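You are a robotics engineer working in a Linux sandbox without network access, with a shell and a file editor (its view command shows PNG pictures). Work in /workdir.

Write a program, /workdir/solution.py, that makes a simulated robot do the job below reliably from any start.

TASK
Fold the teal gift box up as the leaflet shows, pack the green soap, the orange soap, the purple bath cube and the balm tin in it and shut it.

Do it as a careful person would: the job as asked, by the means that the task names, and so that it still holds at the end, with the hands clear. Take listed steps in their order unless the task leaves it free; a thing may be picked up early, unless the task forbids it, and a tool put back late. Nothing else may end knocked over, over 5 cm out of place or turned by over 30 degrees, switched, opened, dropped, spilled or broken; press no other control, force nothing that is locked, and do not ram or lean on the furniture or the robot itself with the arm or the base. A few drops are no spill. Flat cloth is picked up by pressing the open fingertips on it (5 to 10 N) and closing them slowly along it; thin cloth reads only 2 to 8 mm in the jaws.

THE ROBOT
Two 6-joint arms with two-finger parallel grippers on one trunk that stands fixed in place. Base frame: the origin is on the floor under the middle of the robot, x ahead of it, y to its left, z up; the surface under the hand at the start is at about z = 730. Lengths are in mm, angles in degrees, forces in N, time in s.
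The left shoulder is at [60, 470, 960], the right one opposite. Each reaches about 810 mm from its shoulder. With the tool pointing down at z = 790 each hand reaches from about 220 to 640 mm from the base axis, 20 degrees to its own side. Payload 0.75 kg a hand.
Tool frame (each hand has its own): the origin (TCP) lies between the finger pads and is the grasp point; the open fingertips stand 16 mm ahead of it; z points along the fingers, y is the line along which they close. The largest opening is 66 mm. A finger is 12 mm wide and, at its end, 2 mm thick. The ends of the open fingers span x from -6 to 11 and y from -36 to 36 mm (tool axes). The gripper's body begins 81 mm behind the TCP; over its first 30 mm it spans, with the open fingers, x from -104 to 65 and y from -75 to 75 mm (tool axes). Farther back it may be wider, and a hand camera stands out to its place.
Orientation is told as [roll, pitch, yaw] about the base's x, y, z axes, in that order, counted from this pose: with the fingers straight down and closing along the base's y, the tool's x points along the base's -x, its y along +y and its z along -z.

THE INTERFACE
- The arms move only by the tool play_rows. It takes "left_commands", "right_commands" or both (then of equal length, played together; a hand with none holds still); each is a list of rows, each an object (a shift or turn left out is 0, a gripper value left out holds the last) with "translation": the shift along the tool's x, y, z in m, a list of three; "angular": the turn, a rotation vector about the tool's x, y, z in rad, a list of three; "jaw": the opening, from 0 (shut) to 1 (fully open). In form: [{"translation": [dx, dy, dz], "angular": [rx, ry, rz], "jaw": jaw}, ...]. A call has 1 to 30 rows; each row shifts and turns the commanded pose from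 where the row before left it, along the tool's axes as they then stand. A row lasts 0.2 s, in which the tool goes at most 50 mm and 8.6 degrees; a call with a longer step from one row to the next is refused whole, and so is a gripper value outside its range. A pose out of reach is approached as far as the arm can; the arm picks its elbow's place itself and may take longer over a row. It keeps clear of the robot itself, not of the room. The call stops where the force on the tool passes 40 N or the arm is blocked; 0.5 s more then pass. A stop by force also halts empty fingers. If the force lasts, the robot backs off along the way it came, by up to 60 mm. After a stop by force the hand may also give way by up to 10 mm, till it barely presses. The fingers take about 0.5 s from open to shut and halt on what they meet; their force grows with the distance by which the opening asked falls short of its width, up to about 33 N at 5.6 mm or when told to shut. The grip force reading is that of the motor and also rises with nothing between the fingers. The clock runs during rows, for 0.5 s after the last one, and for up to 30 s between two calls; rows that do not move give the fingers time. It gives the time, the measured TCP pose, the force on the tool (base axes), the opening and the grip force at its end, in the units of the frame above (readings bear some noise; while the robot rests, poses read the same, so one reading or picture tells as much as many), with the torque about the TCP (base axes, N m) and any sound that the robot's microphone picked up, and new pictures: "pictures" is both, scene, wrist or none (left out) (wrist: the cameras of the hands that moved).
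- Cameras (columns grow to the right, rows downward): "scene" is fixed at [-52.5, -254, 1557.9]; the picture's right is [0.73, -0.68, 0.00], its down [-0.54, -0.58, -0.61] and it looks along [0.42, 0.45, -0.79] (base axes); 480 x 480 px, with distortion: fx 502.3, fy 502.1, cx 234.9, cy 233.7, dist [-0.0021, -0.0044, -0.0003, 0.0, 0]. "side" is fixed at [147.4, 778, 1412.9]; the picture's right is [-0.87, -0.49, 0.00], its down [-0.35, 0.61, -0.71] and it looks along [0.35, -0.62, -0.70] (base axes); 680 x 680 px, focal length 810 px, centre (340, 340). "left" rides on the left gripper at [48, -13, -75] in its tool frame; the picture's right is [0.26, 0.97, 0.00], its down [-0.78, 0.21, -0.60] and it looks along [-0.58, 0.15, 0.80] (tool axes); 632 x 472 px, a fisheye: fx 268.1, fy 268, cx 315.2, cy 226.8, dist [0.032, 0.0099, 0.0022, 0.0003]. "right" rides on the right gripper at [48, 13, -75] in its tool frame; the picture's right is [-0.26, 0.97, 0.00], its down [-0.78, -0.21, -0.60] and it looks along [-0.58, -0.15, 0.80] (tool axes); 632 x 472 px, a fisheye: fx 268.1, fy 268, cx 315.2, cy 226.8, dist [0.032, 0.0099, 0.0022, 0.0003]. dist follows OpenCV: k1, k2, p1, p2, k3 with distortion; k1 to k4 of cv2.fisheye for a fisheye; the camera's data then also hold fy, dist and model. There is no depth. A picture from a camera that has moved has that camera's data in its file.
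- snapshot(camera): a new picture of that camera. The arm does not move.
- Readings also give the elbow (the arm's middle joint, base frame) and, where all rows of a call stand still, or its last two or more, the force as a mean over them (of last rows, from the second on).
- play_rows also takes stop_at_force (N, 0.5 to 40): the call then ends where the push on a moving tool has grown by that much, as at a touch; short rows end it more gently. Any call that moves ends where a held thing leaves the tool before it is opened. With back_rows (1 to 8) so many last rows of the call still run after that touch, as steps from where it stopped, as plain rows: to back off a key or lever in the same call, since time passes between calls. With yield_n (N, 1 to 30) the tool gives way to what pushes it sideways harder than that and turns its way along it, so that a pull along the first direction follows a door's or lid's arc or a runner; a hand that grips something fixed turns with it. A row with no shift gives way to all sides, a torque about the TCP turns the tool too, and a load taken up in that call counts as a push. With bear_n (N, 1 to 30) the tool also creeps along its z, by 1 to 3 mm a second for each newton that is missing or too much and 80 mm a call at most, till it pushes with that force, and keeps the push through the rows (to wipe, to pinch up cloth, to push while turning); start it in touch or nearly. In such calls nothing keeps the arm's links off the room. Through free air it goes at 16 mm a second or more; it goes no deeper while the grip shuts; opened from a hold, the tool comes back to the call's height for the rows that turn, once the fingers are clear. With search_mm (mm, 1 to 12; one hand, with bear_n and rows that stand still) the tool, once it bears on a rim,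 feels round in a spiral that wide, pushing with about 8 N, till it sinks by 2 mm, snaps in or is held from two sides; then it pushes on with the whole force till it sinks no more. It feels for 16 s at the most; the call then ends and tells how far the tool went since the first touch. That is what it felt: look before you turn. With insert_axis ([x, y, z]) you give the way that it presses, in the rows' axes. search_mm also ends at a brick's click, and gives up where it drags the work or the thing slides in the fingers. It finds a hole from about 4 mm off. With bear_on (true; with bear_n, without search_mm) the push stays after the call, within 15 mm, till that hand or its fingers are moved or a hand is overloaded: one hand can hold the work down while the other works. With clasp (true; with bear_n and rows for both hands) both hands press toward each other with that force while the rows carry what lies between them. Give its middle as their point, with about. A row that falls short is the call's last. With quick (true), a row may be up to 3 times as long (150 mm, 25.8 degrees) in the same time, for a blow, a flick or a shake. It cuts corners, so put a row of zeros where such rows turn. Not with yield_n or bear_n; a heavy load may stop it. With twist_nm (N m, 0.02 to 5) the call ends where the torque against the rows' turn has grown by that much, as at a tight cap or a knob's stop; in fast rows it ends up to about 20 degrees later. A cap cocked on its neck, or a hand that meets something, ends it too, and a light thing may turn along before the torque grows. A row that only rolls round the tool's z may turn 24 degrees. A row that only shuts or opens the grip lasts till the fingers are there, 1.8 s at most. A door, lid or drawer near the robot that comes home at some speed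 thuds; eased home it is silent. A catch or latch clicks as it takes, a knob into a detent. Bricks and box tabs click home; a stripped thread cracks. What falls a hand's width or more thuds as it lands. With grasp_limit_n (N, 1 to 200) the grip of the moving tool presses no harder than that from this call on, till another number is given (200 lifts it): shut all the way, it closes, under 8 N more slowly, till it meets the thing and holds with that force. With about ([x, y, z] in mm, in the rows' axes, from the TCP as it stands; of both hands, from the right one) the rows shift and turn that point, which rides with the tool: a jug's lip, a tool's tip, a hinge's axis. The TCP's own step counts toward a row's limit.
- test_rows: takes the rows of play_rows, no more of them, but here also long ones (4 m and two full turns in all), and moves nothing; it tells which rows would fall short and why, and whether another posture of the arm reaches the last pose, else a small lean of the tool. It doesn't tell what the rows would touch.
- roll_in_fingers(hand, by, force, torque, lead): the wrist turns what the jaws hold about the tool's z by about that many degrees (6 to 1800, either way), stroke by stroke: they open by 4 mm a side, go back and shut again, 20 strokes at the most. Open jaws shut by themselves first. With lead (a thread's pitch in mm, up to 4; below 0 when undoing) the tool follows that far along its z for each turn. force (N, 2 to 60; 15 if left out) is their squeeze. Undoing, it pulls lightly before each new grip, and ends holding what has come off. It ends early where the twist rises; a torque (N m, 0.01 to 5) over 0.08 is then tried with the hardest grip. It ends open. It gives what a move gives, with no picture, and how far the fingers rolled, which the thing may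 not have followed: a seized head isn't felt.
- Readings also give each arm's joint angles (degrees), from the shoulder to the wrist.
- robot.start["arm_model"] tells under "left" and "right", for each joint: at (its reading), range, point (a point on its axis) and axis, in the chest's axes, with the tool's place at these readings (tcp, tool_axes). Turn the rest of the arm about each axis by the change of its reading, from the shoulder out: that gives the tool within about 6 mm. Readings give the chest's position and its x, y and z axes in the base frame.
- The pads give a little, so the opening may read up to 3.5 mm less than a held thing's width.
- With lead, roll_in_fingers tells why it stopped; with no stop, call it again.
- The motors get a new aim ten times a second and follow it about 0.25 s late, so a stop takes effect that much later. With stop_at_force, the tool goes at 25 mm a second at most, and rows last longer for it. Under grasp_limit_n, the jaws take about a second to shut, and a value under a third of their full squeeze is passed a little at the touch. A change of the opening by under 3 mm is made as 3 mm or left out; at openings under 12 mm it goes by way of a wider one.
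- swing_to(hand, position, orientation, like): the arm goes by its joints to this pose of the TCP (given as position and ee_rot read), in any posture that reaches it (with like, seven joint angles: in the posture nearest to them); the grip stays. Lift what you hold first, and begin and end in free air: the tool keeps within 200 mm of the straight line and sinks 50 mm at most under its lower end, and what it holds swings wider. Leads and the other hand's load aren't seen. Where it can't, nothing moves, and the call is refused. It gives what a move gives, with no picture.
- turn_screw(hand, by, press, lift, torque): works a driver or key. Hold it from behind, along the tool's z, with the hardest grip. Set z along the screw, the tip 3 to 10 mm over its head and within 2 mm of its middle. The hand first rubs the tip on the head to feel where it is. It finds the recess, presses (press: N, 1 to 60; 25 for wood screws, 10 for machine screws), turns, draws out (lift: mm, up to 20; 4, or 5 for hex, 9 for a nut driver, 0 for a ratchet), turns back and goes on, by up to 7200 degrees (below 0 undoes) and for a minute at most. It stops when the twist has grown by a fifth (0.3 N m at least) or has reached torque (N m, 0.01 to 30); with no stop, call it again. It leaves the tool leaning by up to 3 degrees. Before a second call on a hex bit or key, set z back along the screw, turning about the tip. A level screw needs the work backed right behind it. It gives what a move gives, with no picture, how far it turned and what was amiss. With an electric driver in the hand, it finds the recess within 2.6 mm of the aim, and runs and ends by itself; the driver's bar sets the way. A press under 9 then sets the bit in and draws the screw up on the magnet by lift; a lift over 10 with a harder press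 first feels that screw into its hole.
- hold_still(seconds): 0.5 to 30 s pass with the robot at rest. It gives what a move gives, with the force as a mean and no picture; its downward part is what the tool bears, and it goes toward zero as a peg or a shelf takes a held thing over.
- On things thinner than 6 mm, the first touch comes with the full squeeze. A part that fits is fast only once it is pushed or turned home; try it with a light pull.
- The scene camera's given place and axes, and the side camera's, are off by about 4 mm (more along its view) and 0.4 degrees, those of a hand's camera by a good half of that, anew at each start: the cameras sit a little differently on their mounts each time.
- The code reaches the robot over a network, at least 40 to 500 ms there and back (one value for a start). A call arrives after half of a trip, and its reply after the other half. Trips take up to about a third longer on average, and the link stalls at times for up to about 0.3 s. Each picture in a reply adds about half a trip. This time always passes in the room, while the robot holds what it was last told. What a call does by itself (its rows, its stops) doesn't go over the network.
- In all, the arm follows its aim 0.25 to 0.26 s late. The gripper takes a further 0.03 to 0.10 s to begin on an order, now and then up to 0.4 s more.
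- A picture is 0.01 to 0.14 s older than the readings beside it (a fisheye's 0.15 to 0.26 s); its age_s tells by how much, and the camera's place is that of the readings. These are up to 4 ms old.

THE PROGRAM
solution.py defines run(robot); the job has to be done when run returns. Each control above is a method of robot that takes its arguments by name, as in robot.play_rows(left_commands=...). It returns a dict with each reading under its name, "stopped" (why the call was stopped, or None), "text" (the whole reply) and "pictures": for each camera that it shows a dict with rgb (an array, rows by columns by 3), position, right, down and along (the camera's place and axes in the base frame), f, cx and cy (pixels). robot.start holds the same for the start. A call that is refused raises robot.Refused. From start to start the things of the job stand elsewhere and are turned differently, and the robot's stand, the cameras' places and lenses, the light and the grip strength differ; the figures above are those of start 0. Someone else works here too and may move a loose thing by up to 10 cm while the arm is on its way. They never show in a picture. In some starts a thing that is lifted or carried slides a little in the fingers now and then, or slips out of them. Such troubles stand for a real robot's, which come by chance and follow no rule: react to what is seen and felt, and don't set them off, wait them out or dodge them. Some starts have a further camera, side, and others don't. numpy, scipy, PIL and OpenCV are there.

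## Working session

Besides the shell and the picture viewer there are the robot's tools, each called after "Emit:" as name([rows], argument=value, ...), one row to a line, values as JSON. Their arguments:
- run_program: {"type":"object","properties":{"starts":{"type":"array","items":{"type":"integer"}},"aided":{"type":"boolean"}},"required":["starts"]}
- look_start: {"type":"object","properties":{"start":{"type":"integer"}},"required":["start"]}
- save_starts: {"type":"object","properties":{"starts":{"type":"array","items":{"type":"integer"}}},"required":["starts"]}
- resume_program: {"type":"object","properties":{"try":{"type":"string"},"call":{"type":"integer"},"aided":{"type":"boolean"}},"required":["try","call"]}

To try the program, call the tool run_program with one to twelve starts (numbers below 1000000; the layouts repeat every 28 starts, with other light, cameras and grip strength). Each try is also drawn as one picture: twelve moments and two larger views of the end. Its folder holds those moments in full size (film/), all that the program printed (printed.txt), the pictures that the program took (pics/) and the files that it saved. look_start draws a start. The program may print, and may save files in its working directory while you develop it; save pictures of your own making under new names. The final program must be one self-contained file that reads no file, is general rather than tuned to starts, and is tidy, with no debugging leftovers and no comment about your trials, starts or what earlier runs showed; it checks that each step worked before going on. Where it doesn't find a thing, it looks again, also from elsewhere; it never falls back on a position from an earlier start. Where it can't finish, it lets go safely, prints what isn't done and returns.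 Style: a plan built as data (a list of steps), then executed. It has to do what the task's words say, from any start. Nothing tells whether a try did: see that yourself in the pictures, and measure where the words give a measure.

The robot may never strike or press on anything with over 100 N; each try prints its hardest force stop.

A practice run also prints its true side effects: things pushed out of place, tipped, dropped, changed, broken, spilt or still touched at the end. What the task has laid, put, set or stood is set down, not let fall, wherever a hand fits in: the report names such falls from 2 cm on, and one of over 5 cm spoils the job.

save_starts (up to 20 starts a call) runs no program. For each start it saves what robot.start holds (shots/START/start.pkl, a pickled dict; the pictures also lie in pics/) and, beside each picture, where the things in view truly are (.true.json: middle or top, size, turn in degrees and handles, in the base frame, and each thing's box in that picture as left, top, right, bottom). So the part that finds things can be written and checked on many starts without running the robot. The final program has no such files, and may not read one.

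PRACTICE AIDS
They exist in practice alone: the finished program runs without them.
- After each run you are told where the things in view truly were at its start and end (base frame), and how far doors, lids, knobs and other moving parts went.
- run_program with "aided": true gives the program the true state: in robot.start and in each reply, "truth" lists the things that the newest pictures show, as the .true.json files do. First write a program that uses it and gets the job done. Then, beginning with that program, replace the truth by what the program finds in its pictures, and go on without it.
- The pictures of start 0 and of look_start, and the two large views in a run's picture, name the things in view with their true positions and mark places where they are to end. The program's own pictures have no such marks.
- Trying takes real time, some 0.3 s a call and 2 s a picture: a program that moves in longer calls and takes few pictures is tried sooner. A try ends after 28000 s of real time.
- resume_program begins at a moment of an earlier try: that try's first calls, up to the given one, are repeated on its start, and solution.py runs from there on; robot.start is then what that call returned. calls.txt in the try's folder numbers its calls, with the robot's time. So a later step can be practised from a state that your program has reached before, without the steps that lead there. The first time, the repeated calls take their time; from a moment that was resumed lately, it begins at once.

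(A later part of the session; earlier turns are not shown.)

Emit:
run_program(starts=[13,15,16,17,18,19,20,21], aided=true)

```text
start 13: the program ran to its end; ended at 1875 s after 928 calls; force stops 0; side effects: none; picture: runs/054_start13/film.png
truly, at the start (base frame, mm): teal gift box middle [364.0, 239.0, 731.0], turned -70.0 degrees; green soap middle [417.0, -9.0, 747.0], turned -72.0 degrees; teal gift box inside top [365.0, 240.0, 732.0], turned -70.0 degrees; orange soap middle [357.0, -113.0, 747.0], turned -79.0 degrees; purple bath cube middle [438.0, -92.0, 747.0], turned -70.0 degrees; balm tin middle [336.0, -29.0, 747.0], turned -76.0 degrees; teal gift box right side middle [405.0, 129.0, 731.0], turned to -0.0 degrees (shut 90.0, open 0.0); teal gift box right front ear middle [324.0, 99.0, 731.0], turned to -0.0 degrees (shut 90.0, open 0.0); teal gift box front wall middle [283.0, 209.0, 731.0], turned to -0.0 degrees (shut 90.0, open 0.0); teal gift box right back ear middle [486.0, 159.0, 731.0], turned to 0.0 degrees (shut 90.0, open 0.0); bamboo soap board middle [387.0, -61.0, 734.0], turned -76.0 degrees; teal gift box wall top middle [256.0, 199.0, 731.0], turned to -0.0 degrees (shut 90.0, open 0.0); teal gift box back wall middle [446.0, 269.0, 731.0], turned to -0.0 degrees (shut 90.0, open 0.0); teal gift box inner wall middle [228.0, 189.0, 731.0], turned to -0.0 degrees (shut 90.0, open 0.0); teal gift box right lid wing middle [564.0, 199.0, 731.0], turned to 0.0 degrees (shut 90.0, open 0.0); teal gift box left side middle [323.0, 350.0, 731.0], turned to -0.0 degrees (shut 90.0, open 0.0)
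truly, at the end (base frame, mm): teal gift box middle [347.0, 154.0, 731.0], turned -22.0 degrees; green soap middle [311.0, 141.0, 741.0], turned 67.0 degrees; teal gift box inside top [347.0, 155.0, 732.0], turned -22.0 degrees; orange soap middle [359.0, 119.0, 741.0], turned 68.0 degrees; purple bath cube middle [311.0, 130.0, 768.0], turned 108.0 degrees; balm tin middle [409.0, 162.0, 750.0], turned -36.0 degrees; teal gift box lid flap middle [335.0, 126.0, 878.0], turned to -9.1 degrees (shut 90.0, open 0.0); teal gift box right lid wing middle [431.0, 129.0, 810.0], turned to 88.4 degrees (shut 90.0, open 0.0); teal gift box lid middle [356.0, 177.0, 822.0], turned to 55.0 degrees (shut 90.0, open 0.0); teal gift box wall top middle [325.0, 101.0, 785.0], turned to 83.5 degrees (shut 90.0, open 0.0); teal gift box right side middle [431.0, 120.0, 758.0], turned to 90.2 degrees (shut 90.0, open 0.0); teal gift box inner wall middle [326.0, 104.0, 759.0], turned to 95.7 degrees (shut 90.0, open 0.0); teal gift box left lid wing middle [269.0, 196.0, 810.0], turned to 90.3 degrees (shut 90.0, open 0.0); teal gift box front wall middle [324.0, 99.0, 758.0], turned to 89.5 degrees (shut 90.0, open 0.0); teal gift box right back ear middle [426.0, 184.0, 758.0], turned to 89.3 degrees (shut 90.0, open 0.0); teal gift box back wall middle [371.0, 213.0, 758.0], turned to 82.7 degrees (shut 90.0, open 0.0)
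truly, parts that move: teal gift box right side turns from 90 (shut) to 0 (open) degrees: -0 at the start, -0 to 146.1 on the way, 90.2 at the end; teal gift box right front ear turns from 90 (shut) to 0 (open) degrees: -0 at the start, -10.7 to 148.6 on the way, 89.6 at the end; teal gift box front wall turns from 90 (shut) to 0 (open) degrees: -0 at the start, -0.7 to 90.5 on the way, 89.5 at the end; teal gift box right back ear turns from 90 (shut) to 0 (open) degrees: 0 at the start, -10.9 to 148.6 on the way, 89.3 at the end; teal gift box wall top turns from 90 (shut) to 0 (open) degrees: -0 at the start, -60.5 to 91.1 on the way, 83.5 at the end; teal gift box back wall turns from 90 (shut) to 0 (open) degrees: -0 at the start, -2.5 to 90.7 on the way, 82.7 at the end; teal gift box inner wall turns from 90 (shut) to 0 (open) degrees: -0 at the start, -0 to 140.1 on the way, 95.7 at the end; teal gift box right lid wing turns from 90 (shut) to 0 (open) degrees: 0 at the start, 0 to 159 on the way, 88.4 at the end
roll the front wall over and lock it: the right hand is held off its place
shut the lid: the lid's flap doesn't go in
shut the lid: the left hand is held off its place
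shut the lid: the left hand is held off its place
shut the lid: the left hand is held off its place
Not done: shut the lid

start 15: the program ran to its end; ended at 1694 s after 821 calls; force stops 0; side effects: none; picture: runs/054_start15/film.png
truly, at the start (base frame, mm): teal gift box middle [446.0, 249.0, 731.0], turned 1.0 degrees; green soap middle [330.0, -125.0, 747.0], turned 44.0 degrees; teal gift box inside top [446.0, 250.0, 732.0], turned 1.0 degrees; orange soap middle [450.0, -134.0, 747.0], turned 37.0 degrees; purple bath cube middle [395.0, -70.0, 747.0], turned 46.0 degrees; balm tin middle [384.0, -190.0, 747.0], turned 40.0 degrees; teal gift box left front ear middle [329.0, 161.0, 731.0], turned to -0.0 degrees (shut 90.0, open 0.0); teal gift box front wall middle [447.0, 162.0, 731.0], turned to -0.0 degrees (shut 90.0, open 0.0); teal gift box wall top middle [447.0, 133.0, 731.0], turned to 0.0 degrees (shut 90.0, open 0.0); teal gift box left side middle [328.0, 248.0, 731.0], turned to -0.0 degrees (shut 90.0, open 0.0); teal gift box inner wall middle [448.0, 104.0, 731.0], turned to 0.0 degrees (shut 90.0, open 0.0); teal gift box left back ear middle [327.0, 334.0, 731.0], turned to 0.0 degrees (shut 90.0, open 0.0); bamboo soap board middle [390.0, -130.0, 734.0], turned 40.0 degrees; teal gift box back wall middle [445.0, 336.0, 731.0], turned to -0.0 degrees (shut 90.0, open 0.0); teal gift box right front ear middle [565.0, 164.0, 731.0], turned to -0.0 degrees (shut 90.0, open 0.0); teal gift box right side middle [564.0, 250.0, 731.0], turned to -0.0 degrees (shut 90.0, open 0.0)
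truly, at the end (base frame, mm): teal gift box middle [324.0, 121.0, 731.0], turned 0.0 degrees; green soap middle [330.0, -125.0, 747.0], turned 44.0 degrees; teal gift box inside top [324.0, 123.0, 732.0], turned 0.0 degrees; orange soap middle [450.0, -134.0, 747.0], turned 37.0 degrees; purple bath cube middle [395.0, -70.0, 747.0], turned 46.0 degrees; balm tin middle [384.0, -190.0, 747.0], turned 40.0 degrees; teal gift box lid flap middle [324.0, 323.0, 832.0], turned to 13.5 degrees (shut 90.0, open 0.0); teal gift box lid middle [324.0, 273.0, 772.0], turned to 47.2 degrees (shut 90.0, open 0.0); teal gift box left lid wing middle [237.0, 261.0, 788.0], turned to 90.2 degrees (shut 90.0, open 0.0); teal gift box right lid wing middle [413.0, 261.0, 788.0], turned to 87.3 degrees (shut 90.0, open 0.0); teal gift box left back ear middle [232.0, 208.0, 758.0], turned to -0.5 degrees (shut 90.0, open 0.0); teal gift box right back ear middle [387.0, 181.0, 759.0], turned to 85.4 degrees (shut 90.0, open 0.0); teal gift box back wall middle [324.0, 208.0, 731.0], turned to -0.8 degrees (shut 90.0, open 0.0); teal gift box left side middle [232.0, 122.0, 758.0], turned to 89.2 degrees (shut 90.0, open 0.0); teal gift box right side middle [415.0, 121.0, 758.0], turned to 89.4 degrees (shut 90.0, open 0.0); teal gift box wall top middle [324.0, 64.0, 785.0], turned to 88.2 degrees (shut 90.0, open 0.0)
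truly, parts that move: teal gift box left front ear turns from 90 (shut) to 0 (open) degrees: -0 at the start, -10.4 to 151.7 on the way, 89.6 at the end; teal gift box front wall turns from 90 (shut) to 0 (open) degrees: -0 at the start, -2.1 to 90.5 on the way, 89.5 at the end; teal gift box wall top turns from 90 (shut) to 0 (open) degrees: 0 at the start, -2.3 to 89.6 on the way, 88.2 at the end; teal gift box left side turns from 90 (shut) to 0 (open) degrees: -0 at the start, -0 to 145.9 on the way, 89.2 at the end; teal gift box inner wall turns from 90 (shut) to 0 (open) degrees: 0 at the start, 0 to 137.4 on the way, 91 at the end; teal gift box left back ear turns from 90 (shut) to 0 (open) degrees: 0 at the start, -10.6 to 0 on the way, -0.5 at the end; teal gift box back wall turns from 90 (shut) to 0 (open) degrees: -0 at the start, -2.4 to 1.1 on the way, -0.8 at the end; teal gift box right front ear turns from 90 (shut) to 0 (open) degrees: -0 at the start, -11.1 to 143.7 on the way, 89.6 at the end
turn in three ears: a pose is out of the left arm's reach
stand up the right lid wing: a pose is out of the left arm's reach
Not done: raise the back wall; pack the balm tin; pack the purple bath cube; pack the orange soap; pack the green soap; shut the lid

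start 16: the program ran to its end; ended at 2316 s after 1089 calls; force stops 2, the hardest at 40 N; side effects: none; picture: runs/054_start16/film.png
truly, at the start (base frame, mm): teal gift box middle [381.0, 276.0, 731.0], turned 39.0 degrees; green soap middle [395.0, -92.0, 747.0], turned 70.0 degrees; teal gift box inside top [380.0, 277.0, 732.0], turned 39.0 degrees; orange soap middle [507.0, -47.0, 747.0], turned 63.0 degrees; purple bath cube middle [430.0, -13.0, 747.0], turned 72.0 degrees; balm tin middle [472.0, -126.0, 747.0], turned 66.0 degrees; teal gift box front wall middle [436.0, 209.0, 731.0], turned to -0.0 degrees (shut 90.0, open 0.0); teal gift box wall top middle [454.0, 186.0, 731.0], turned to 0.0 degrees (shut 90.0, open 0.0); teal gift box left side middle [290.0, 202.0, 731.0], turned to -0.0 degrees (shut 90.0, open 0.0); teal gift box left front ear middle [344.0, 135.0, 731.0], turned to -0.0 degrees (shut 90.0, open 0.0); teal gift box inner wall middle [473.0, 164.0, 731.0], turned to 0.0 degrees (shut 90.0, open 0.0); teal gift box back wall middle [326.0, 343.0, 731.0], turned to -0.0 degrees (shut 90.0, open 0.0); bamboo soap board middle [451.0, -69.0, 734.0], turned 66.0 degrees; teal gift box right side middle [473.0, 351.0, 731.0], turned to -0.0 degrees (shut 90.0, open 0.0); teal gift box right front ear middle [527.0, 283.0, 731.0], turned to -0.0 degrees (shut 90.0, open 0.0); teal gift box left back ear middle [236.0, 268.0, 731.0], turned to 0.0 degrees (shut 90.0, open 0.0)
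truly, at the end (base frame, mm): teal gift box middle [367.0, 114.0, 731.0], turned -45.0 degrees; green soap middle [328.0, 113.0, 741.0], turned -134.0 degrees; teal gift box inside top [368.0, 115.0, 732.0], turned -45.0 degrees; orange soap middle [368.0, 75.0, 741.0], turned 46.0 degrees; purple bath cube middle [356.0, 147.0, 741.0], turned 136.0 degrees; balm tin middle [397.0, 108.0, 741.0], turned 36.0 degrees; teal gift box lid flap middle [400.0, 147.0, 890.0], turned to 54.4 degrees (shut 90.0, open 0.0); teal gift box lid middle [424.0, 172.0, 827.0], turned to 52.7 degrees (shut 90.0, open 0.0); teal gift box right lid wing middle [473.0, 95.0, 826.0], turned to 86.3 degrees (shut 90.0, open 0.0); teal gift box left lid wing middle [348.0, 218.0, 826.0], turned to 91.5 degrees (shut 90.0, open 0.0); teal gift box right back ear middle [452.0, 112.0, 758.0], turned to 87.7 degrees (shut 90.0, open 0.0); teal gift box back wall middle [421.0, 168.0, 752.0], turned to 50.5 degrees (shut 90.0, open 0.0); teal gift box left back ear middle [363.0, 199.0, 758.0], turned to 88.9 degrees (shut 90.0, open 0.0); teal gift box right side middle [432.0, 50.0, 758.0], turned to 89.8 degrees (shut 90.0, open 0.0); teal gift box wall top middle [326.0, 73.0, 785.0], turned to 84.4 degrees (shut 90.0, open 0.0); teal gift box right front ear middle [370.0, 30.0, 758.0], turned to 89.6 degrees (shut 90.0, open 0.0)
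truly, parts that move: teal gift box front wall turns from 90 (shut) to 0 (open) degrees: -0 at the start, -5.9 to 90.5 on the way, 89.5 at the end; teal gift box wall top turns from 90 (shut) to 0 (open) degrees: 0 at the start, -2 to 88.5 on the way, 84.4 at the end; teal gift box left side turns from 90 (shut) to 0 (open) degrees: -0 at the start, -0 to 146.2 on the way, 90.4 at the end; teal gift box left front ear turns from 90 (shut) to 0 (open) degrees: -0 at the start, -11 to 151 on the way, 89.6 at the end; teal gift box inner wall turns from 90 (shut) to 0 (open) degrees: 0 at the start, 0 to 138.4 on the way, 94.8 at the end; teal gift box back wall turns from 90 (shut) to 0 (open) degrees: -0 at the start, -2.6 to 90.5 on the way, 50.5 at the end; teal gift box right side turns from 90 (shut) to 0 (open) degrees: -0 at the start, -0 to 145.5 on the way, 89.8 at the end; teal gift box right front ear turns from 90 (shut) to 0 (open) degrees: -0 at the start, -9.6 to 145.6 on the way, 89.6 at the end
stand up the right side: the jaws didn't shut on the card
pack the green soap: the green soap has slipped out
shut the lid: the left arm was stopped
shut the lid: the left arm was stopped
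shut the lid: the box isn't found
shut the lid: the lid's flap doesn't go in
Not done: shut the lid

start 17: the program ran to its end; ended at 1471 s after 716 calls; force stops 1, the hardest at 40 N; side effects: none; picture: runs/054_start17/film.png
truly, at the start (base frame, mm): teal gift box middle [468.0, 186.0, 731.0], turned -13.0 degrees; green soap middle [426.0, -84.0, 747.0], turned -59.0 degrees; teal gift box inside top [468.0, 188.0, 732.0], turned -13.0 degrees; orange soap middle [391.0, -199.0, 747.0], turned -66.0 degrees; purple bath cube middle [466.0, -160.0, 747.0], turned -57.0 degrees; balm tin middle [352.0, -122.0, 747.0], turned -63.0 degrees; bamboo soap board middle [409.0, -141.0, 734.0], turned -63.0 degrees; teal gift box left side middle [353.0, 213.0, 731.0], turned to -0.0 degrees (shut 90.0, open 0.0); teal gift box left front ear middle [334.0, 129.0, 731.0], turned to -0.0 degrees (shut 90.0, open 0.0); teal gift box front wall middle [449.0, 102.0, 731.0], turned to -0.0 degrees (shut 90.0, open 0.0); teal gift box left back ear middle [373.0, 297.0, 731.0], turned to 0.0 degrees (shut 90.0, open 0.0); teal gift box wall top middle [442.0, 73.0, 731.0], turned to -0.0 degrees (shut 90.0, open 0.0); teal gift box back wall middle [488.0, 271.0, 731.0], turned to -0.0 degrees (shut 90.0, open 0.0); teal gift box inner wall middle [435.0, 45.0, 731.0], turned to 0.0 degrees (shut 90.0, open 0.0); teal gift box left lid wing middle [403.0, 379.0, 731.0], turned to 0.0 degrees (shut 90.0, open 0.0); teal gift box right side middle [583.0, 160.0, 731.0], turned to -0.0 degrees (shut 90.0, open 0.0)
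truly, at the end (base frame, mm): teal gift box middle [309.0, 454.0, 731.0], turned -38.0 degrees; green soap middle [283.0, 440.0, 748.0], turned 52.0 degrees; teal gift box inside top [309.0, 455.0, 732.0], turned -38.0 degrees; orange soap middle [255.0, 460.0, 741.0], turned 52.0 degrees; purple bath cube middle [295.0, 484.0, 741.0], turned -128.0 degrees; balm tin middle [313.0, 407.0, 741.0], turned 81.0 degrees; teal gift box lid flap middle [403.0, 576.0, 883.0], turned to 29.5 degrees (shut 90.0, open 0.0); teal gift box right lid wing middle [448.0, 490.0, 822.0], turned to 89.8 degrees (shut 90.0, open 0.0); teal gift box lid middle [389.0, 557.0, 810.0], turned to 30.2 degrees (shut 90.0, open 0.0); teal gift box left lid wing middle [310.0, 597.0, 822.0], turned to 92.0 degrees (shut 90.0, open 0.0); teal gift box right back ear middle [394.0, 462.0, 758.0], turned to 87.1 degrees (shut 90.0, open 0.0); teal gift box right side middle [381.0, 398.0, 758.0], turned to 89.6 degrees (shut 90.0, open 0.0); teal gift box back wall middle [359.0, 519.0, 746.0], turned to 32.9 degrees (shut 90.0, open 0.0); teal gift box wall top middle [273.0, 409.0, 785.0], turned to 87.0 degrees (shut 90.0, open 0.0); teal gift box left back ear middle [295.0, 538.0, 758.0], turned to 88.6 degrees (shut 90.0, open 0.0); teal gift box right front ear middle [322.0, 371.0, 758.0], turned to 89.6 degrees (shut 90.0, open 0.0)
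truly, parts that move: teal gift box left side turns from 90 (shut) to 0 (open) degrees: -0 at the start, -0 to 143.2 on the way, 89.5 at the end; teal gift box left front ear turns from 90 (shut) to 0 (open) degrees: -0 at the start, -6.4 to 148.9 on the way, 89.6 at the end; teal gift box front wall turns from 90 (shut) to 0 (open) degrees: -0 at the start, -3.6 to 90.5 on the way, 89.5 at the end; teal gift box left back ear turns from 90 (shut) to 0 (open) degrees: 0 at the start, -6.4 to 151.6 on the way, 88.6 at the end; teal gift box wall top turns from 90 (shut) to 0 (open) degrees: -0 at the start, -2.3 to 89.5 on the way, 87 at the end; teal gift box back wall turns from 90 (shut) to 0 (open) degrees: -0 at the start, -2.6 to 90.4 on the way, 32.9 at the end; teal gift box inner wall turns from 90 (shut) to 0 (open) degrees: 0 at the start, 0 to 140.2 on the way, 92.2 at the end; teal gift box left lid wing turns from 90 (shut) to 0 (open) degrees: 0 at the start, 0 to 155.8 on the way, 92 at the end
pack the orange soap: the orange soap has slipped out
shut the lid: the left arm was stopped
shut the lid: the box isn't found
shut the lid: the box isn't found
shut the lid: the box isn't found
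shut the lid: the box isn't found
Not done: shut the lid

start 18: the program ran to its end; ended at 1581 s after 742 calls; force stops 1, the hardest at 40 N; side effects: none; picture: runs/054_start18/film.png
truly, at the start (base frame, mm): teal gift box middle [340.0, 207.0, 731.0], turned -58.0 degrees; green soap middle [436.0, -104.0, 747.0], turned -112.0 degrees; teal gift box inside top [341.0, 208.0, 732.0], turned -58.0 degrees; orange soap middle [322.0, -144.0, 747.0], turned -119.0 degrees; purple bath cube middle [398.0, -181.0, 747.0], turned -110.0 degrees; balm tin middle [361.0, -67.0, 747.0], turned -116.0 degrees; bamboo soap board middle [379.0, -124.0, 734.0], turned -116.0 degrees; teal gift box right front ear middle [330.0, 61.0, 731.0], turned to -0.0 degrees (shut 90.0, open 0.0); teal gift box front wall middle [267.0, 161.0, 731.0], turned to -0.0 degrees (shut 90.0, open 0.0); teal gift box right side middle [403.0, 107.0, 731.0], turned to -0.0 degrees (shut 90.0, open 0.0); teal gift box wall top middle [242.0, 145.0, 731.0], turned to -0.0 degrees (shut 90.0, open 0.0); teal gift box inner wall middle [217.0, 129.0, 731.0], turned to -0.0 degrees (shut 90.0, open 0.0); teal gift box right back ear middle [475.0, 154.0, 731.0], turned to 0.0 degrees (shut 90.0, open 0.0); teal gift box back wall middle [413.0, 254.0, 731.0], turned to -0.0 degrees (shut 90.0, open 0.0); teal gift box left front ear middle [204.0, 260.0, 731.0], turned to -0.0 degrees (shut 90.0, open 0.0); teal gift box left side middle [276.0, 307.0, 731.0], turned to -0.0 degrees (shut 90.0, open 0.0)
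truly, at the end (base frame, mm): teal gift box middle [298.0, 424.0, 731.0], turned -41.0 degrees; green soap middle [256.0, 423.0, 741.0], turned -131.0 degrees; teal gift box inside top [299.0, 425.0, 732.0], turned -41.0 degrees; orange soap middle [301.0, 383.0, 741.0], turned 49.0 degrees; purple bath cube middle [286.0, 453.0, 741.0], turned 139.0 degrees; balm tin middle [331.0, 414.0, 741.0], turned -14.0 degrees; teal gift box right lid wing middle [432.0, 445.0, 827.0], turned to 89.5 degrees (shut 90.0, open 0.0); teal gift box right side middle [366.0, 365.0, 758.0], turned to 89.8 degrees (shut 90.0, open 0.0); bamboo soap board middle [380.0, -124.0, 734.0], turned -116.0 degrees; teal gift box lid flap middle [386.0, 525.0, 891.0], turned to 36.5 degrees (shut 90.0, open 0.0); teal gift box wall top middle [260.0, 381.0, 785.0], turned to 88.5 degrees (shut 90.0, open 0.0); teal gift box right back ear middle [383.0, 427.0, 758.0], turned to 88.0 degrees (shut 90.0, open 0.0); teal gift box inner wall middle [261.0, 383.0, 759.0], turned to 91.7 degrees (shut 90.0, open 0.0); teal gift box front wall middle [258.0, 379.0, 758.0], turned to 89.5 degrees (shut 90.0, open 0.0); teal gift box lid middle [378.0, 516.0, 817.0], turned to 32.2 degrees (shut 90.0, open 0.0); teal gift box back wall middle [351.0, 485.0, 748.0], turned to 37.8 degrees (shut 90.0, open 0.0)
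truly, parts that move: teal gift box right front ear turns from 90 (shut) to 0 (open) degrees: -0 at the start, -10.4 to 147 on the way, 89.6 at the end; teal gift box front wall turns from 90 (shut) to 0 (open) degrees: -0 at the start, -2.2 to 90.5 on the way, 89.5 at the end; teal gift box right side turns from 90 (shut) to 0 (open) degrees: -0 at the start, -0 to 145.9 on the way, 89.8 at the end; teal gift box wall top turns from 90 (shut) to 0 (open) degrees: -0 at the start, -2.7 to 90.2 on the way, 88.5 at the end; teal gift box inner wall turns from 90 (shut) to 0 (open) degrees: -0 at the start, -0 to 135.1 on the way, 91.7 at the end; teal gift box right back ear turns from 90 (shut) to 0 (open) degrees: 0 at the start, -10.6 to 150 on the way, 88 at the end; teal gift box back wall turns from 90 (shut) to 0 (open) degrees: -0 at the start, -1.7 to 90.5 on the way, 37.8 at the end; teal gift box left front ear turns from 90 (shut) to 0 (open) degrees: -0 at the start, -9.7 to 150.3 on the way, 89.6 at the end
stand up the right lid wing: the jaws didn't shut on the card
shut the lid: the left arm was stopped
shut the lid: the box isn't found
shut the lid: the box isn't found
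shut the lid: the box isn't found
shut the lid: the box isn't found
shut the lid: the box isn't found
Not done: shut the lid

start 19: the program ran to its end; ended at 1621 s after 784 calls; force stops 0; side effects: none; picture: runs/054_start19/film.png
truly, at the start (base frame, mm): teal gift box middle [380.0, 225.0, 731.0], turned -8.0 degrees; green soap middle [463.0, -88.0, 747.0], turned -146.0 degrees; teal gift box inside top [380.0, 226.0, 732.0], turned -8.0 degrees; orange soap middle [346.0, -58.0, 747.0], turned -153.0 degrees; purple bath cube middle [388.0, -131.0, 747.0], turned -144.0 degrees; balm tin middle [421.0, -15.0, 747.0], turned -150.0 degrees; teal gift box front wall middle [368.0, 139.0, 731.0], turned to -0.0 degrees (shut 90.0, open 0.0); teal gift box wall top middle [364.0, 110.0, 731.0], turned to -0.0 degrees (shut 90.0, open 0.0); teal gift box inner wall middle [360.0, 81.0, 731.0], turned to 0.0 degrees (shut 90.0, open 0.0); teal gift box right front ear middle [485.0, 123.0, 731.0], turned to -0.0 degrees (shut 90.0, open 0.0); teal gift box right side middle [497.0, 209.0, 731.0], turned to -0.0 degrees (shut 90.0, open 0.0); teal gift box left front ear middle [251.0, 155.0, 731.0], turned to -0.0 degrees (shut 90.0, open 0.0); teal gift box left side middle [263.0, 241.0, 731.0], turned to -0.0 degrees (shut 90.0, open 0.0); teal gift box back wall middle [392.0, 311.0, 731.0], turned to -0.0 degrees (shut 90.0, open 0.0); bamboo soap board middle [404.0, -73.0, 734.0], turned -150.0 degrees; teal gift box right back ear middle [508.0, 294.0, 731.0], turned to 0.0 degrees (shut 90.0, open 0.0)
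truly, at the end (base frame, mm): teal gift box middle [337.0, 133.0, 755.0], turned -4.0 degrees; green soap middle [463.0, -88.0, 747.0], turned -146.0 degrees; teal gift box inside top [337.0, 135.0, 756.0], turned -4.0 degrees; orange soap middle [346.0, -58.0, 747.0], turned -153.0 degrees; purple bath cube middle [388.0, -131.0, 747.0], turned -144.0 degrees; balm tin middle [421.0, -15.0, 747.0], turned -150.0 degrees; teal gift box right lid wing middle [438.0, 295.0, 751.0], turned to 82.0 degrees (shut 90.0, open 0.0); teal gift box right back ear middle [403.0, 193.0, 756.0], turned to 87.7 degrees (shut 90.0, open 0.0); teal gift box right side middle [429.0, 138.0, 780.0], turned to 89.5 degrees (shut 90.0, open 0.0); teal gift box wall top middle [335.0, 103.0, 828.0], turned to 87.9 degrees (shut 90.0, open 0.0); teal gift box lid middle [347.0, 297.0, 731.0], turned to -0.8 degrees (shut 90.0, open 0.0); teal gift box back wall middle [342.0, 215.0, 731.0], turned to 24.6 degrees (shut 90.0, open 0.0); teal gift box inner wall middle [335.0, 95.0, 803.0], turned to 91.4 degrees (shut 90.0, open 0.0); teal gift box front wall middle [334.0, 90.0, 805.0], turned to 89.5 degrees (shut 90.0, open 0.0); teal gift box lid flap middle [352.0, 369.0, 747.0], turned to 46.0 degrees (shut 90.0, open 0.0); teal gift box left back ear middle [279.0, 202.0, 756.0], turned to 87.3 degrees (shut 90.0, open 0.0)
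truly, parts that move: teal gift box front wall turns from 90 (shut) to 0 (open) degrees: -0 at the start, -2.4 to 90.5 on the way, 89.5 at the end; teal gift box wall top turns from 90 (shut) to 0 (open) degrees: -0 at the start, -2.4 to 90.7 on the way, 87.9 at the end; teal gift box inner wall turns from 90 (shut) to 0 (open) degrees: 0 at the start, 0 to 137.6 on the way, 91.4 at the end; teal gift box right front ear turns from 90 (shut) to 0 (open) degrees: -0 at the start, -10.5 to 147.5 on the way, 89.6 at the end; teal gift box right side turns from 90 (shut) to 0 (open) degrees: -0 at the start, -0 to 146 on the way, 89.5 at the end; teal gift box left front ear turns from 90 (shut) to 0 (open) degrees: -0 at the start, -8.1 to 150.4 on the way, 89.6 at the end; teal gift box left side turns from 90 (shut) to 0 (open) degrees: -0 at the start, -0 to 144.8 on the way, 89.3 at the end; teal gift box back wall turns from 90 (shut) to 0 (open) degrees: -0 at the start, -2.7 to 26.2 on the way, 24.6 at the end
stand up the left side: the jaws didn't shut on the card
roll the front wall over and lock it: the right hand is held off its place
stand up the lid flap: the jaws didn't shut on the card
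raise the back wall: the box isn't found
raise the back wall: the right hand is held off its place
raise the back wall: the right hand is held off its place
Not done: raise the back wall; pack the balm tin; pack the purple bath cube; pack the orange soap; pack the green soap; shut the lid

start 20: the program ran to its end; ended at 1737 s after 839 calls; force stops 0; side effects: none; picture: runs/054_start20/film.png
truly, at the start (base frame, mm): teal gift box middle [446.0, 228.0, 731.0], turned -37.0 degrees; green soap middle [346.0, -216.0, 747.0], turned 156.0 degrees; teal gift box inside top [447.0, 229.0, 732.0], turned -37.0 degrees; orange soap middle [309.0, -102.0, 747.0], turned 149.0 degrees; purple bath cube middle [270.0, -176.0, 747.0], turned 158.0 degrees; balm tin middle [385.0, -142.0, 747.0], turned 152.0 degrees; bamboo soap board middle [328.0, -159.0, 734.0], turned 152.0 degrees; teal gift box front wall middle [393.0, 159.0, 731.0], turned to -0.0 degrees (shut 90.0, open 0.0); teal gift box wall top middle [375.0, 136.0, 731.0], turned to 0.0 degrees (shut 90.0, open 0.0); teal gift box left front ear middle [300.0, 231.0, 731.0], turned to -0.0 degrees (shut 90.0, open 0.0); teal gift box left side middle [352.0, 300.0, 731.0], turned to -0.0 degrees (shut 90.0, open 0.0); teal gift box inner wall middle [358.0, 113.0, 731.0], turned to 0.0 degrees (shut 90.0, open 0.0); teal gift box back wall middle [499.0, 297.0, 731.0], turned to -0.0 degrees (shut 90.0, open 0.0); teal gift box right front ear middle [487.0, 88.0, 731.0], turned to -0.0 degrees (shut 90.0, open 0.0); teal gift box right side middle [540.0, 156.0, 731.0], turned to -0.0 degrees (shut 90.0, open 0.0); teal gift box left back ear middle [405.0, 368.0, 731.0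], turned to 0.0 degrees (shut 90.0, open 0.0)
truly, at the end (base frame, mm): teal gift box middle [339.0, 152.0, 731.0], turned -23.0 degrees; green soap middle [305.0, 149.0, 741.0], turned 67.0 degrees; teal gift box inside top [339.0, 153.0, 732.0], turned -23.0 degrees; orange soap middle [363.0, 125.0, 741.0], turned -113.0 degrees; purple bath cube middle [326.0, 197.0, 741.0], turned -21.0 degrees; balm tin middle [384.0, 174.0, 741.0], turned -172.0 degrees; teal gift box lid flap middle [324.0, 118.0, 870.0], turned to -29.7 degrees (shut 90.0, open 0.0); teal gift box right lid wing middle [421.0, 122.0, 802.0], turned to 89.3 degrees (shut 90.0, open 0.0); teal gift box lid middle [346.0, 169.0, 817.0], turned to 60.7 degrees (shut 90.0, open 0.0); teal gift box wall top middle [316.0, 99.0, 785.0], turned to 88.1 degrees (shut 90.0, open 0.0); teal gift box right side middle [422.0, 116.0, 758.0], turned to 89.8 degrees (shut 90.0, open 0.0); teal gift box inner wall middle [317.0, 102.0, 759.0], turned to 91.1 degrees (shut 90.0, open 0.0); teal gift box right back ear middle [419.0, 180.0, 758.0], turned to 89.3 degrees (shut 90.0, open 0.0); teal gift box front wall middle [315.0, 97.0, 758.0], turned to 89.5 degrees (shut 90.0, open 0.0); teal gift box left lid wing middle [260.0, 192.0, 802.0], turned to 88.0 degrees (shut 90.0, open 0.0); teal gift box back wall middle [363.0, 209.0, 758.0], turned to 84.2 degrees (shut 90.0, open 0.0)
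truly, parts that move: teal gift box front wall turns from 90 (shut) to 0 (open) degrees: -0 at the start, -1.3 to 90.5 on the way, 89.5 at the end; teal gift box wall top turns from 90 (shut) to 0 (open) degrees: 0 at the start, -2.4 to 89.1 on the way, 88.1 at the end; teal gift box left front ear turns from 90 (shut) to 0 (open) degrees: -0 at the start, -2.3 to 149.7 on the way, 89.6 at the end; teal gift box left side turns from 90 (shut) to 0 (open) degrees: -0 at the start, -0 to 139.6 on the way, 89.8 at the end; teal gift box inner wall turns from 90 (shut) to 0 (open) degrees: 0 at the start, 0 to 134.8 on the way, 91.1 at the end; teal gift box back wall turns from 90 (shut) to 0 (open) degrees: -0 at the start, -2.3 to 88.6 on the way, 84.2 at the end; teal gift box right front ear turns from 90 (shut) to 0 (open) degrees: -0 at the start, -11 to 147.8 on the way, 89.6 at the end; teal gift box right side turns from 90 (shut) to 0 (open) degrees: -0 at the start, -0 to 146.2 on the way, 89.8 at the end
stand up the right lid wing: the jaws didn't shut on the card
shut the lid: the left hand is held off its place
shut the lid: the left hand is held off its place
shut the lid: the left hand is held off its place
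shut the lid: the left hand is held off its place
Not done: shut the lid

start 21: the program ran to its end; ended at 1522 s after 794 calls; force stops 0; side effects: none; picture: runs/054_start21/film.png
truly, at the start (base frame, mm): teal gift box middle [449.0, 206.0, 731.0], turned -23.0 degrees; green soap middle [346.0, -134.0, 747.0], turned 20.0 degrees; teal gift box inside top [450.0, 207.0, 732.0], turned -23.0 degrees; orange soap middle [453.0, -191.0, 747.0], turned 13.0 degrees; purple bath cube middle [429.0, -110.0, 747.0], turned 22.0 degrees; balm tin middle [370.0, -215.0, 747.0], turned 16.0 degrees; teal gift box left front ear middle [307.0, 172.0, 731.0], turned to -0.0 degrees (shut 90.0, open 0.0); teal gift box left side middle [340.0, 252.0, 731.0], turned to -0.0 degrees (shut 90.0, open 0.0); teal gift box front wall middle [416.0, 126.0, 731.0], turned to -0.0 degrees (shut 90.0, open 0.0); teal gift box wall top middle [404.0, 99.0, 731.0], turned to 0.0 degrees (shut 90.0, open 0.0); teal gift box inner wall middle [393.0, 72.0, 731.0], turned to 0.0 degrees (shut 90.0, open 0.0); teal gift box left back ear middle [374.0, 331.0, 731.0], turned to 0.0 degrees (shut 90.0, open 0.0); teal gift box back wall middle [483.0, 286.0, 731.0], turned to -0.0 degrees (shut 90.0, open 0.0); teal gift box right front ear middle [524.0, 80.0, 731.0], turned to -0.0 degrees (shut 90.0, open 0.0); teal gift box right side middle [558.0, 160.0, 731.0], turned to -0.0 degrees (shut 90.0, open 0.0); bamboo soap board middle [400.0, -162.0, 734.0], turned 16.0 degrees
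truly, at the end (base frame, mm): teal gift box middle [346.0, 176.0, 731.0], turned -2.0 degrees; teal gift box inside top [346.0, 177.0, 732.0], turned -2.0 degrees; teal gift box wall top middle [344.0, 119.0, 785.0], turned to 96.1 degrees (shut 90.0, open 0.0); teal gift box left lid wing middle [259.0, 182.0, 762.0], turned to 92.3 degrees (shut 90.0, open 0.0); teal gift box left front ear middle [282.0, 121.0, 758.0], turned to 89.6 degrees (shut 90.0, open 0.0); teal gift box lid middle [346.0, 182.0, 782.0], turned to 95.1 degrees (shut 90.0, open 0.0); teal gift box left side middle [255.0, 179.0, 758.0], turned to 89.8 degrees (shut 90.0, open 0.0); teal gift box inner wall middle [344.0, 121.0, 758.0], turned to 84.0 degrees (shut 90.0, open 0.0); teal gift box front wall middle [344.0, 116.0, 758.0], turned to 89.5 degrees (shut 90.0, open 0.0); teal gift box lid flap middle [344.0, 125.0, 756.0], turned to 83.7 degrees (shut 90.0, open 0.0); teal gift box left back ear middle [285.0, 235.0, 758.0], turned to 89.5 degrees (shut 90.0, open 0.0); teal gift box back wall middle [348.0, 237.0, 758.0], turned to 87.9 degrees (shut 90.0, open 0.0); teal gift box right side middle [437.0, 173.0, 758.0], turned to 89.8 degrees (shut 90.0, open 0.0); bamboo soap board middle [400.0, -162.0, 734.0], turned 16.0 degrees
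truly, parts that move: teal gift box left front ear turns from 90 (shut) to 0 (open) degrees: -0 at the start, -9.8 to 150.3 on the way, 89.6 at the end; teal gift box left side turns from 90 (shut) to 0 (open) degrees: -0 at the start, -0 to 145.6 on the way, 89.8 at the end; teal gift box front wall turns from 90 (shut) to 0 (open) degrees: -0 at the start, -0.7 to 90.5 on the way, 89.5 at the end; teal gift box wall top turns from 90 (shut) to 0 (open) degrees: 0 at the start, -1.7 to 98 on the way, 96.1 at the end; teal gift box inner wall turns from 90 (shut) to 0 (open) degrees: 0 at the start, 0 to 140.7 on the way, 84 at the end; teal gift box left back ear turns from 90 (shut) to 0 (open) degrees: 0 at the start, -10 to 149.4 on the way, 89.5 at the end; teal gift box back wall turns from 90 (shut) to 0 (open) degrees: -0 at the start, -2.5 to 88.1 on the way, 87.9 at the end; teal gift box right front ear turns from 90 (shut) to 0 (open) degrees: -0 at the start, -11.2 to 147 on the way, 89.6 at the end
stand up the right side: the jaws didn't shut on the card
roll the front wall over and lock it: the inner wall wasn't caught
The box is folded, packed and shut.
```

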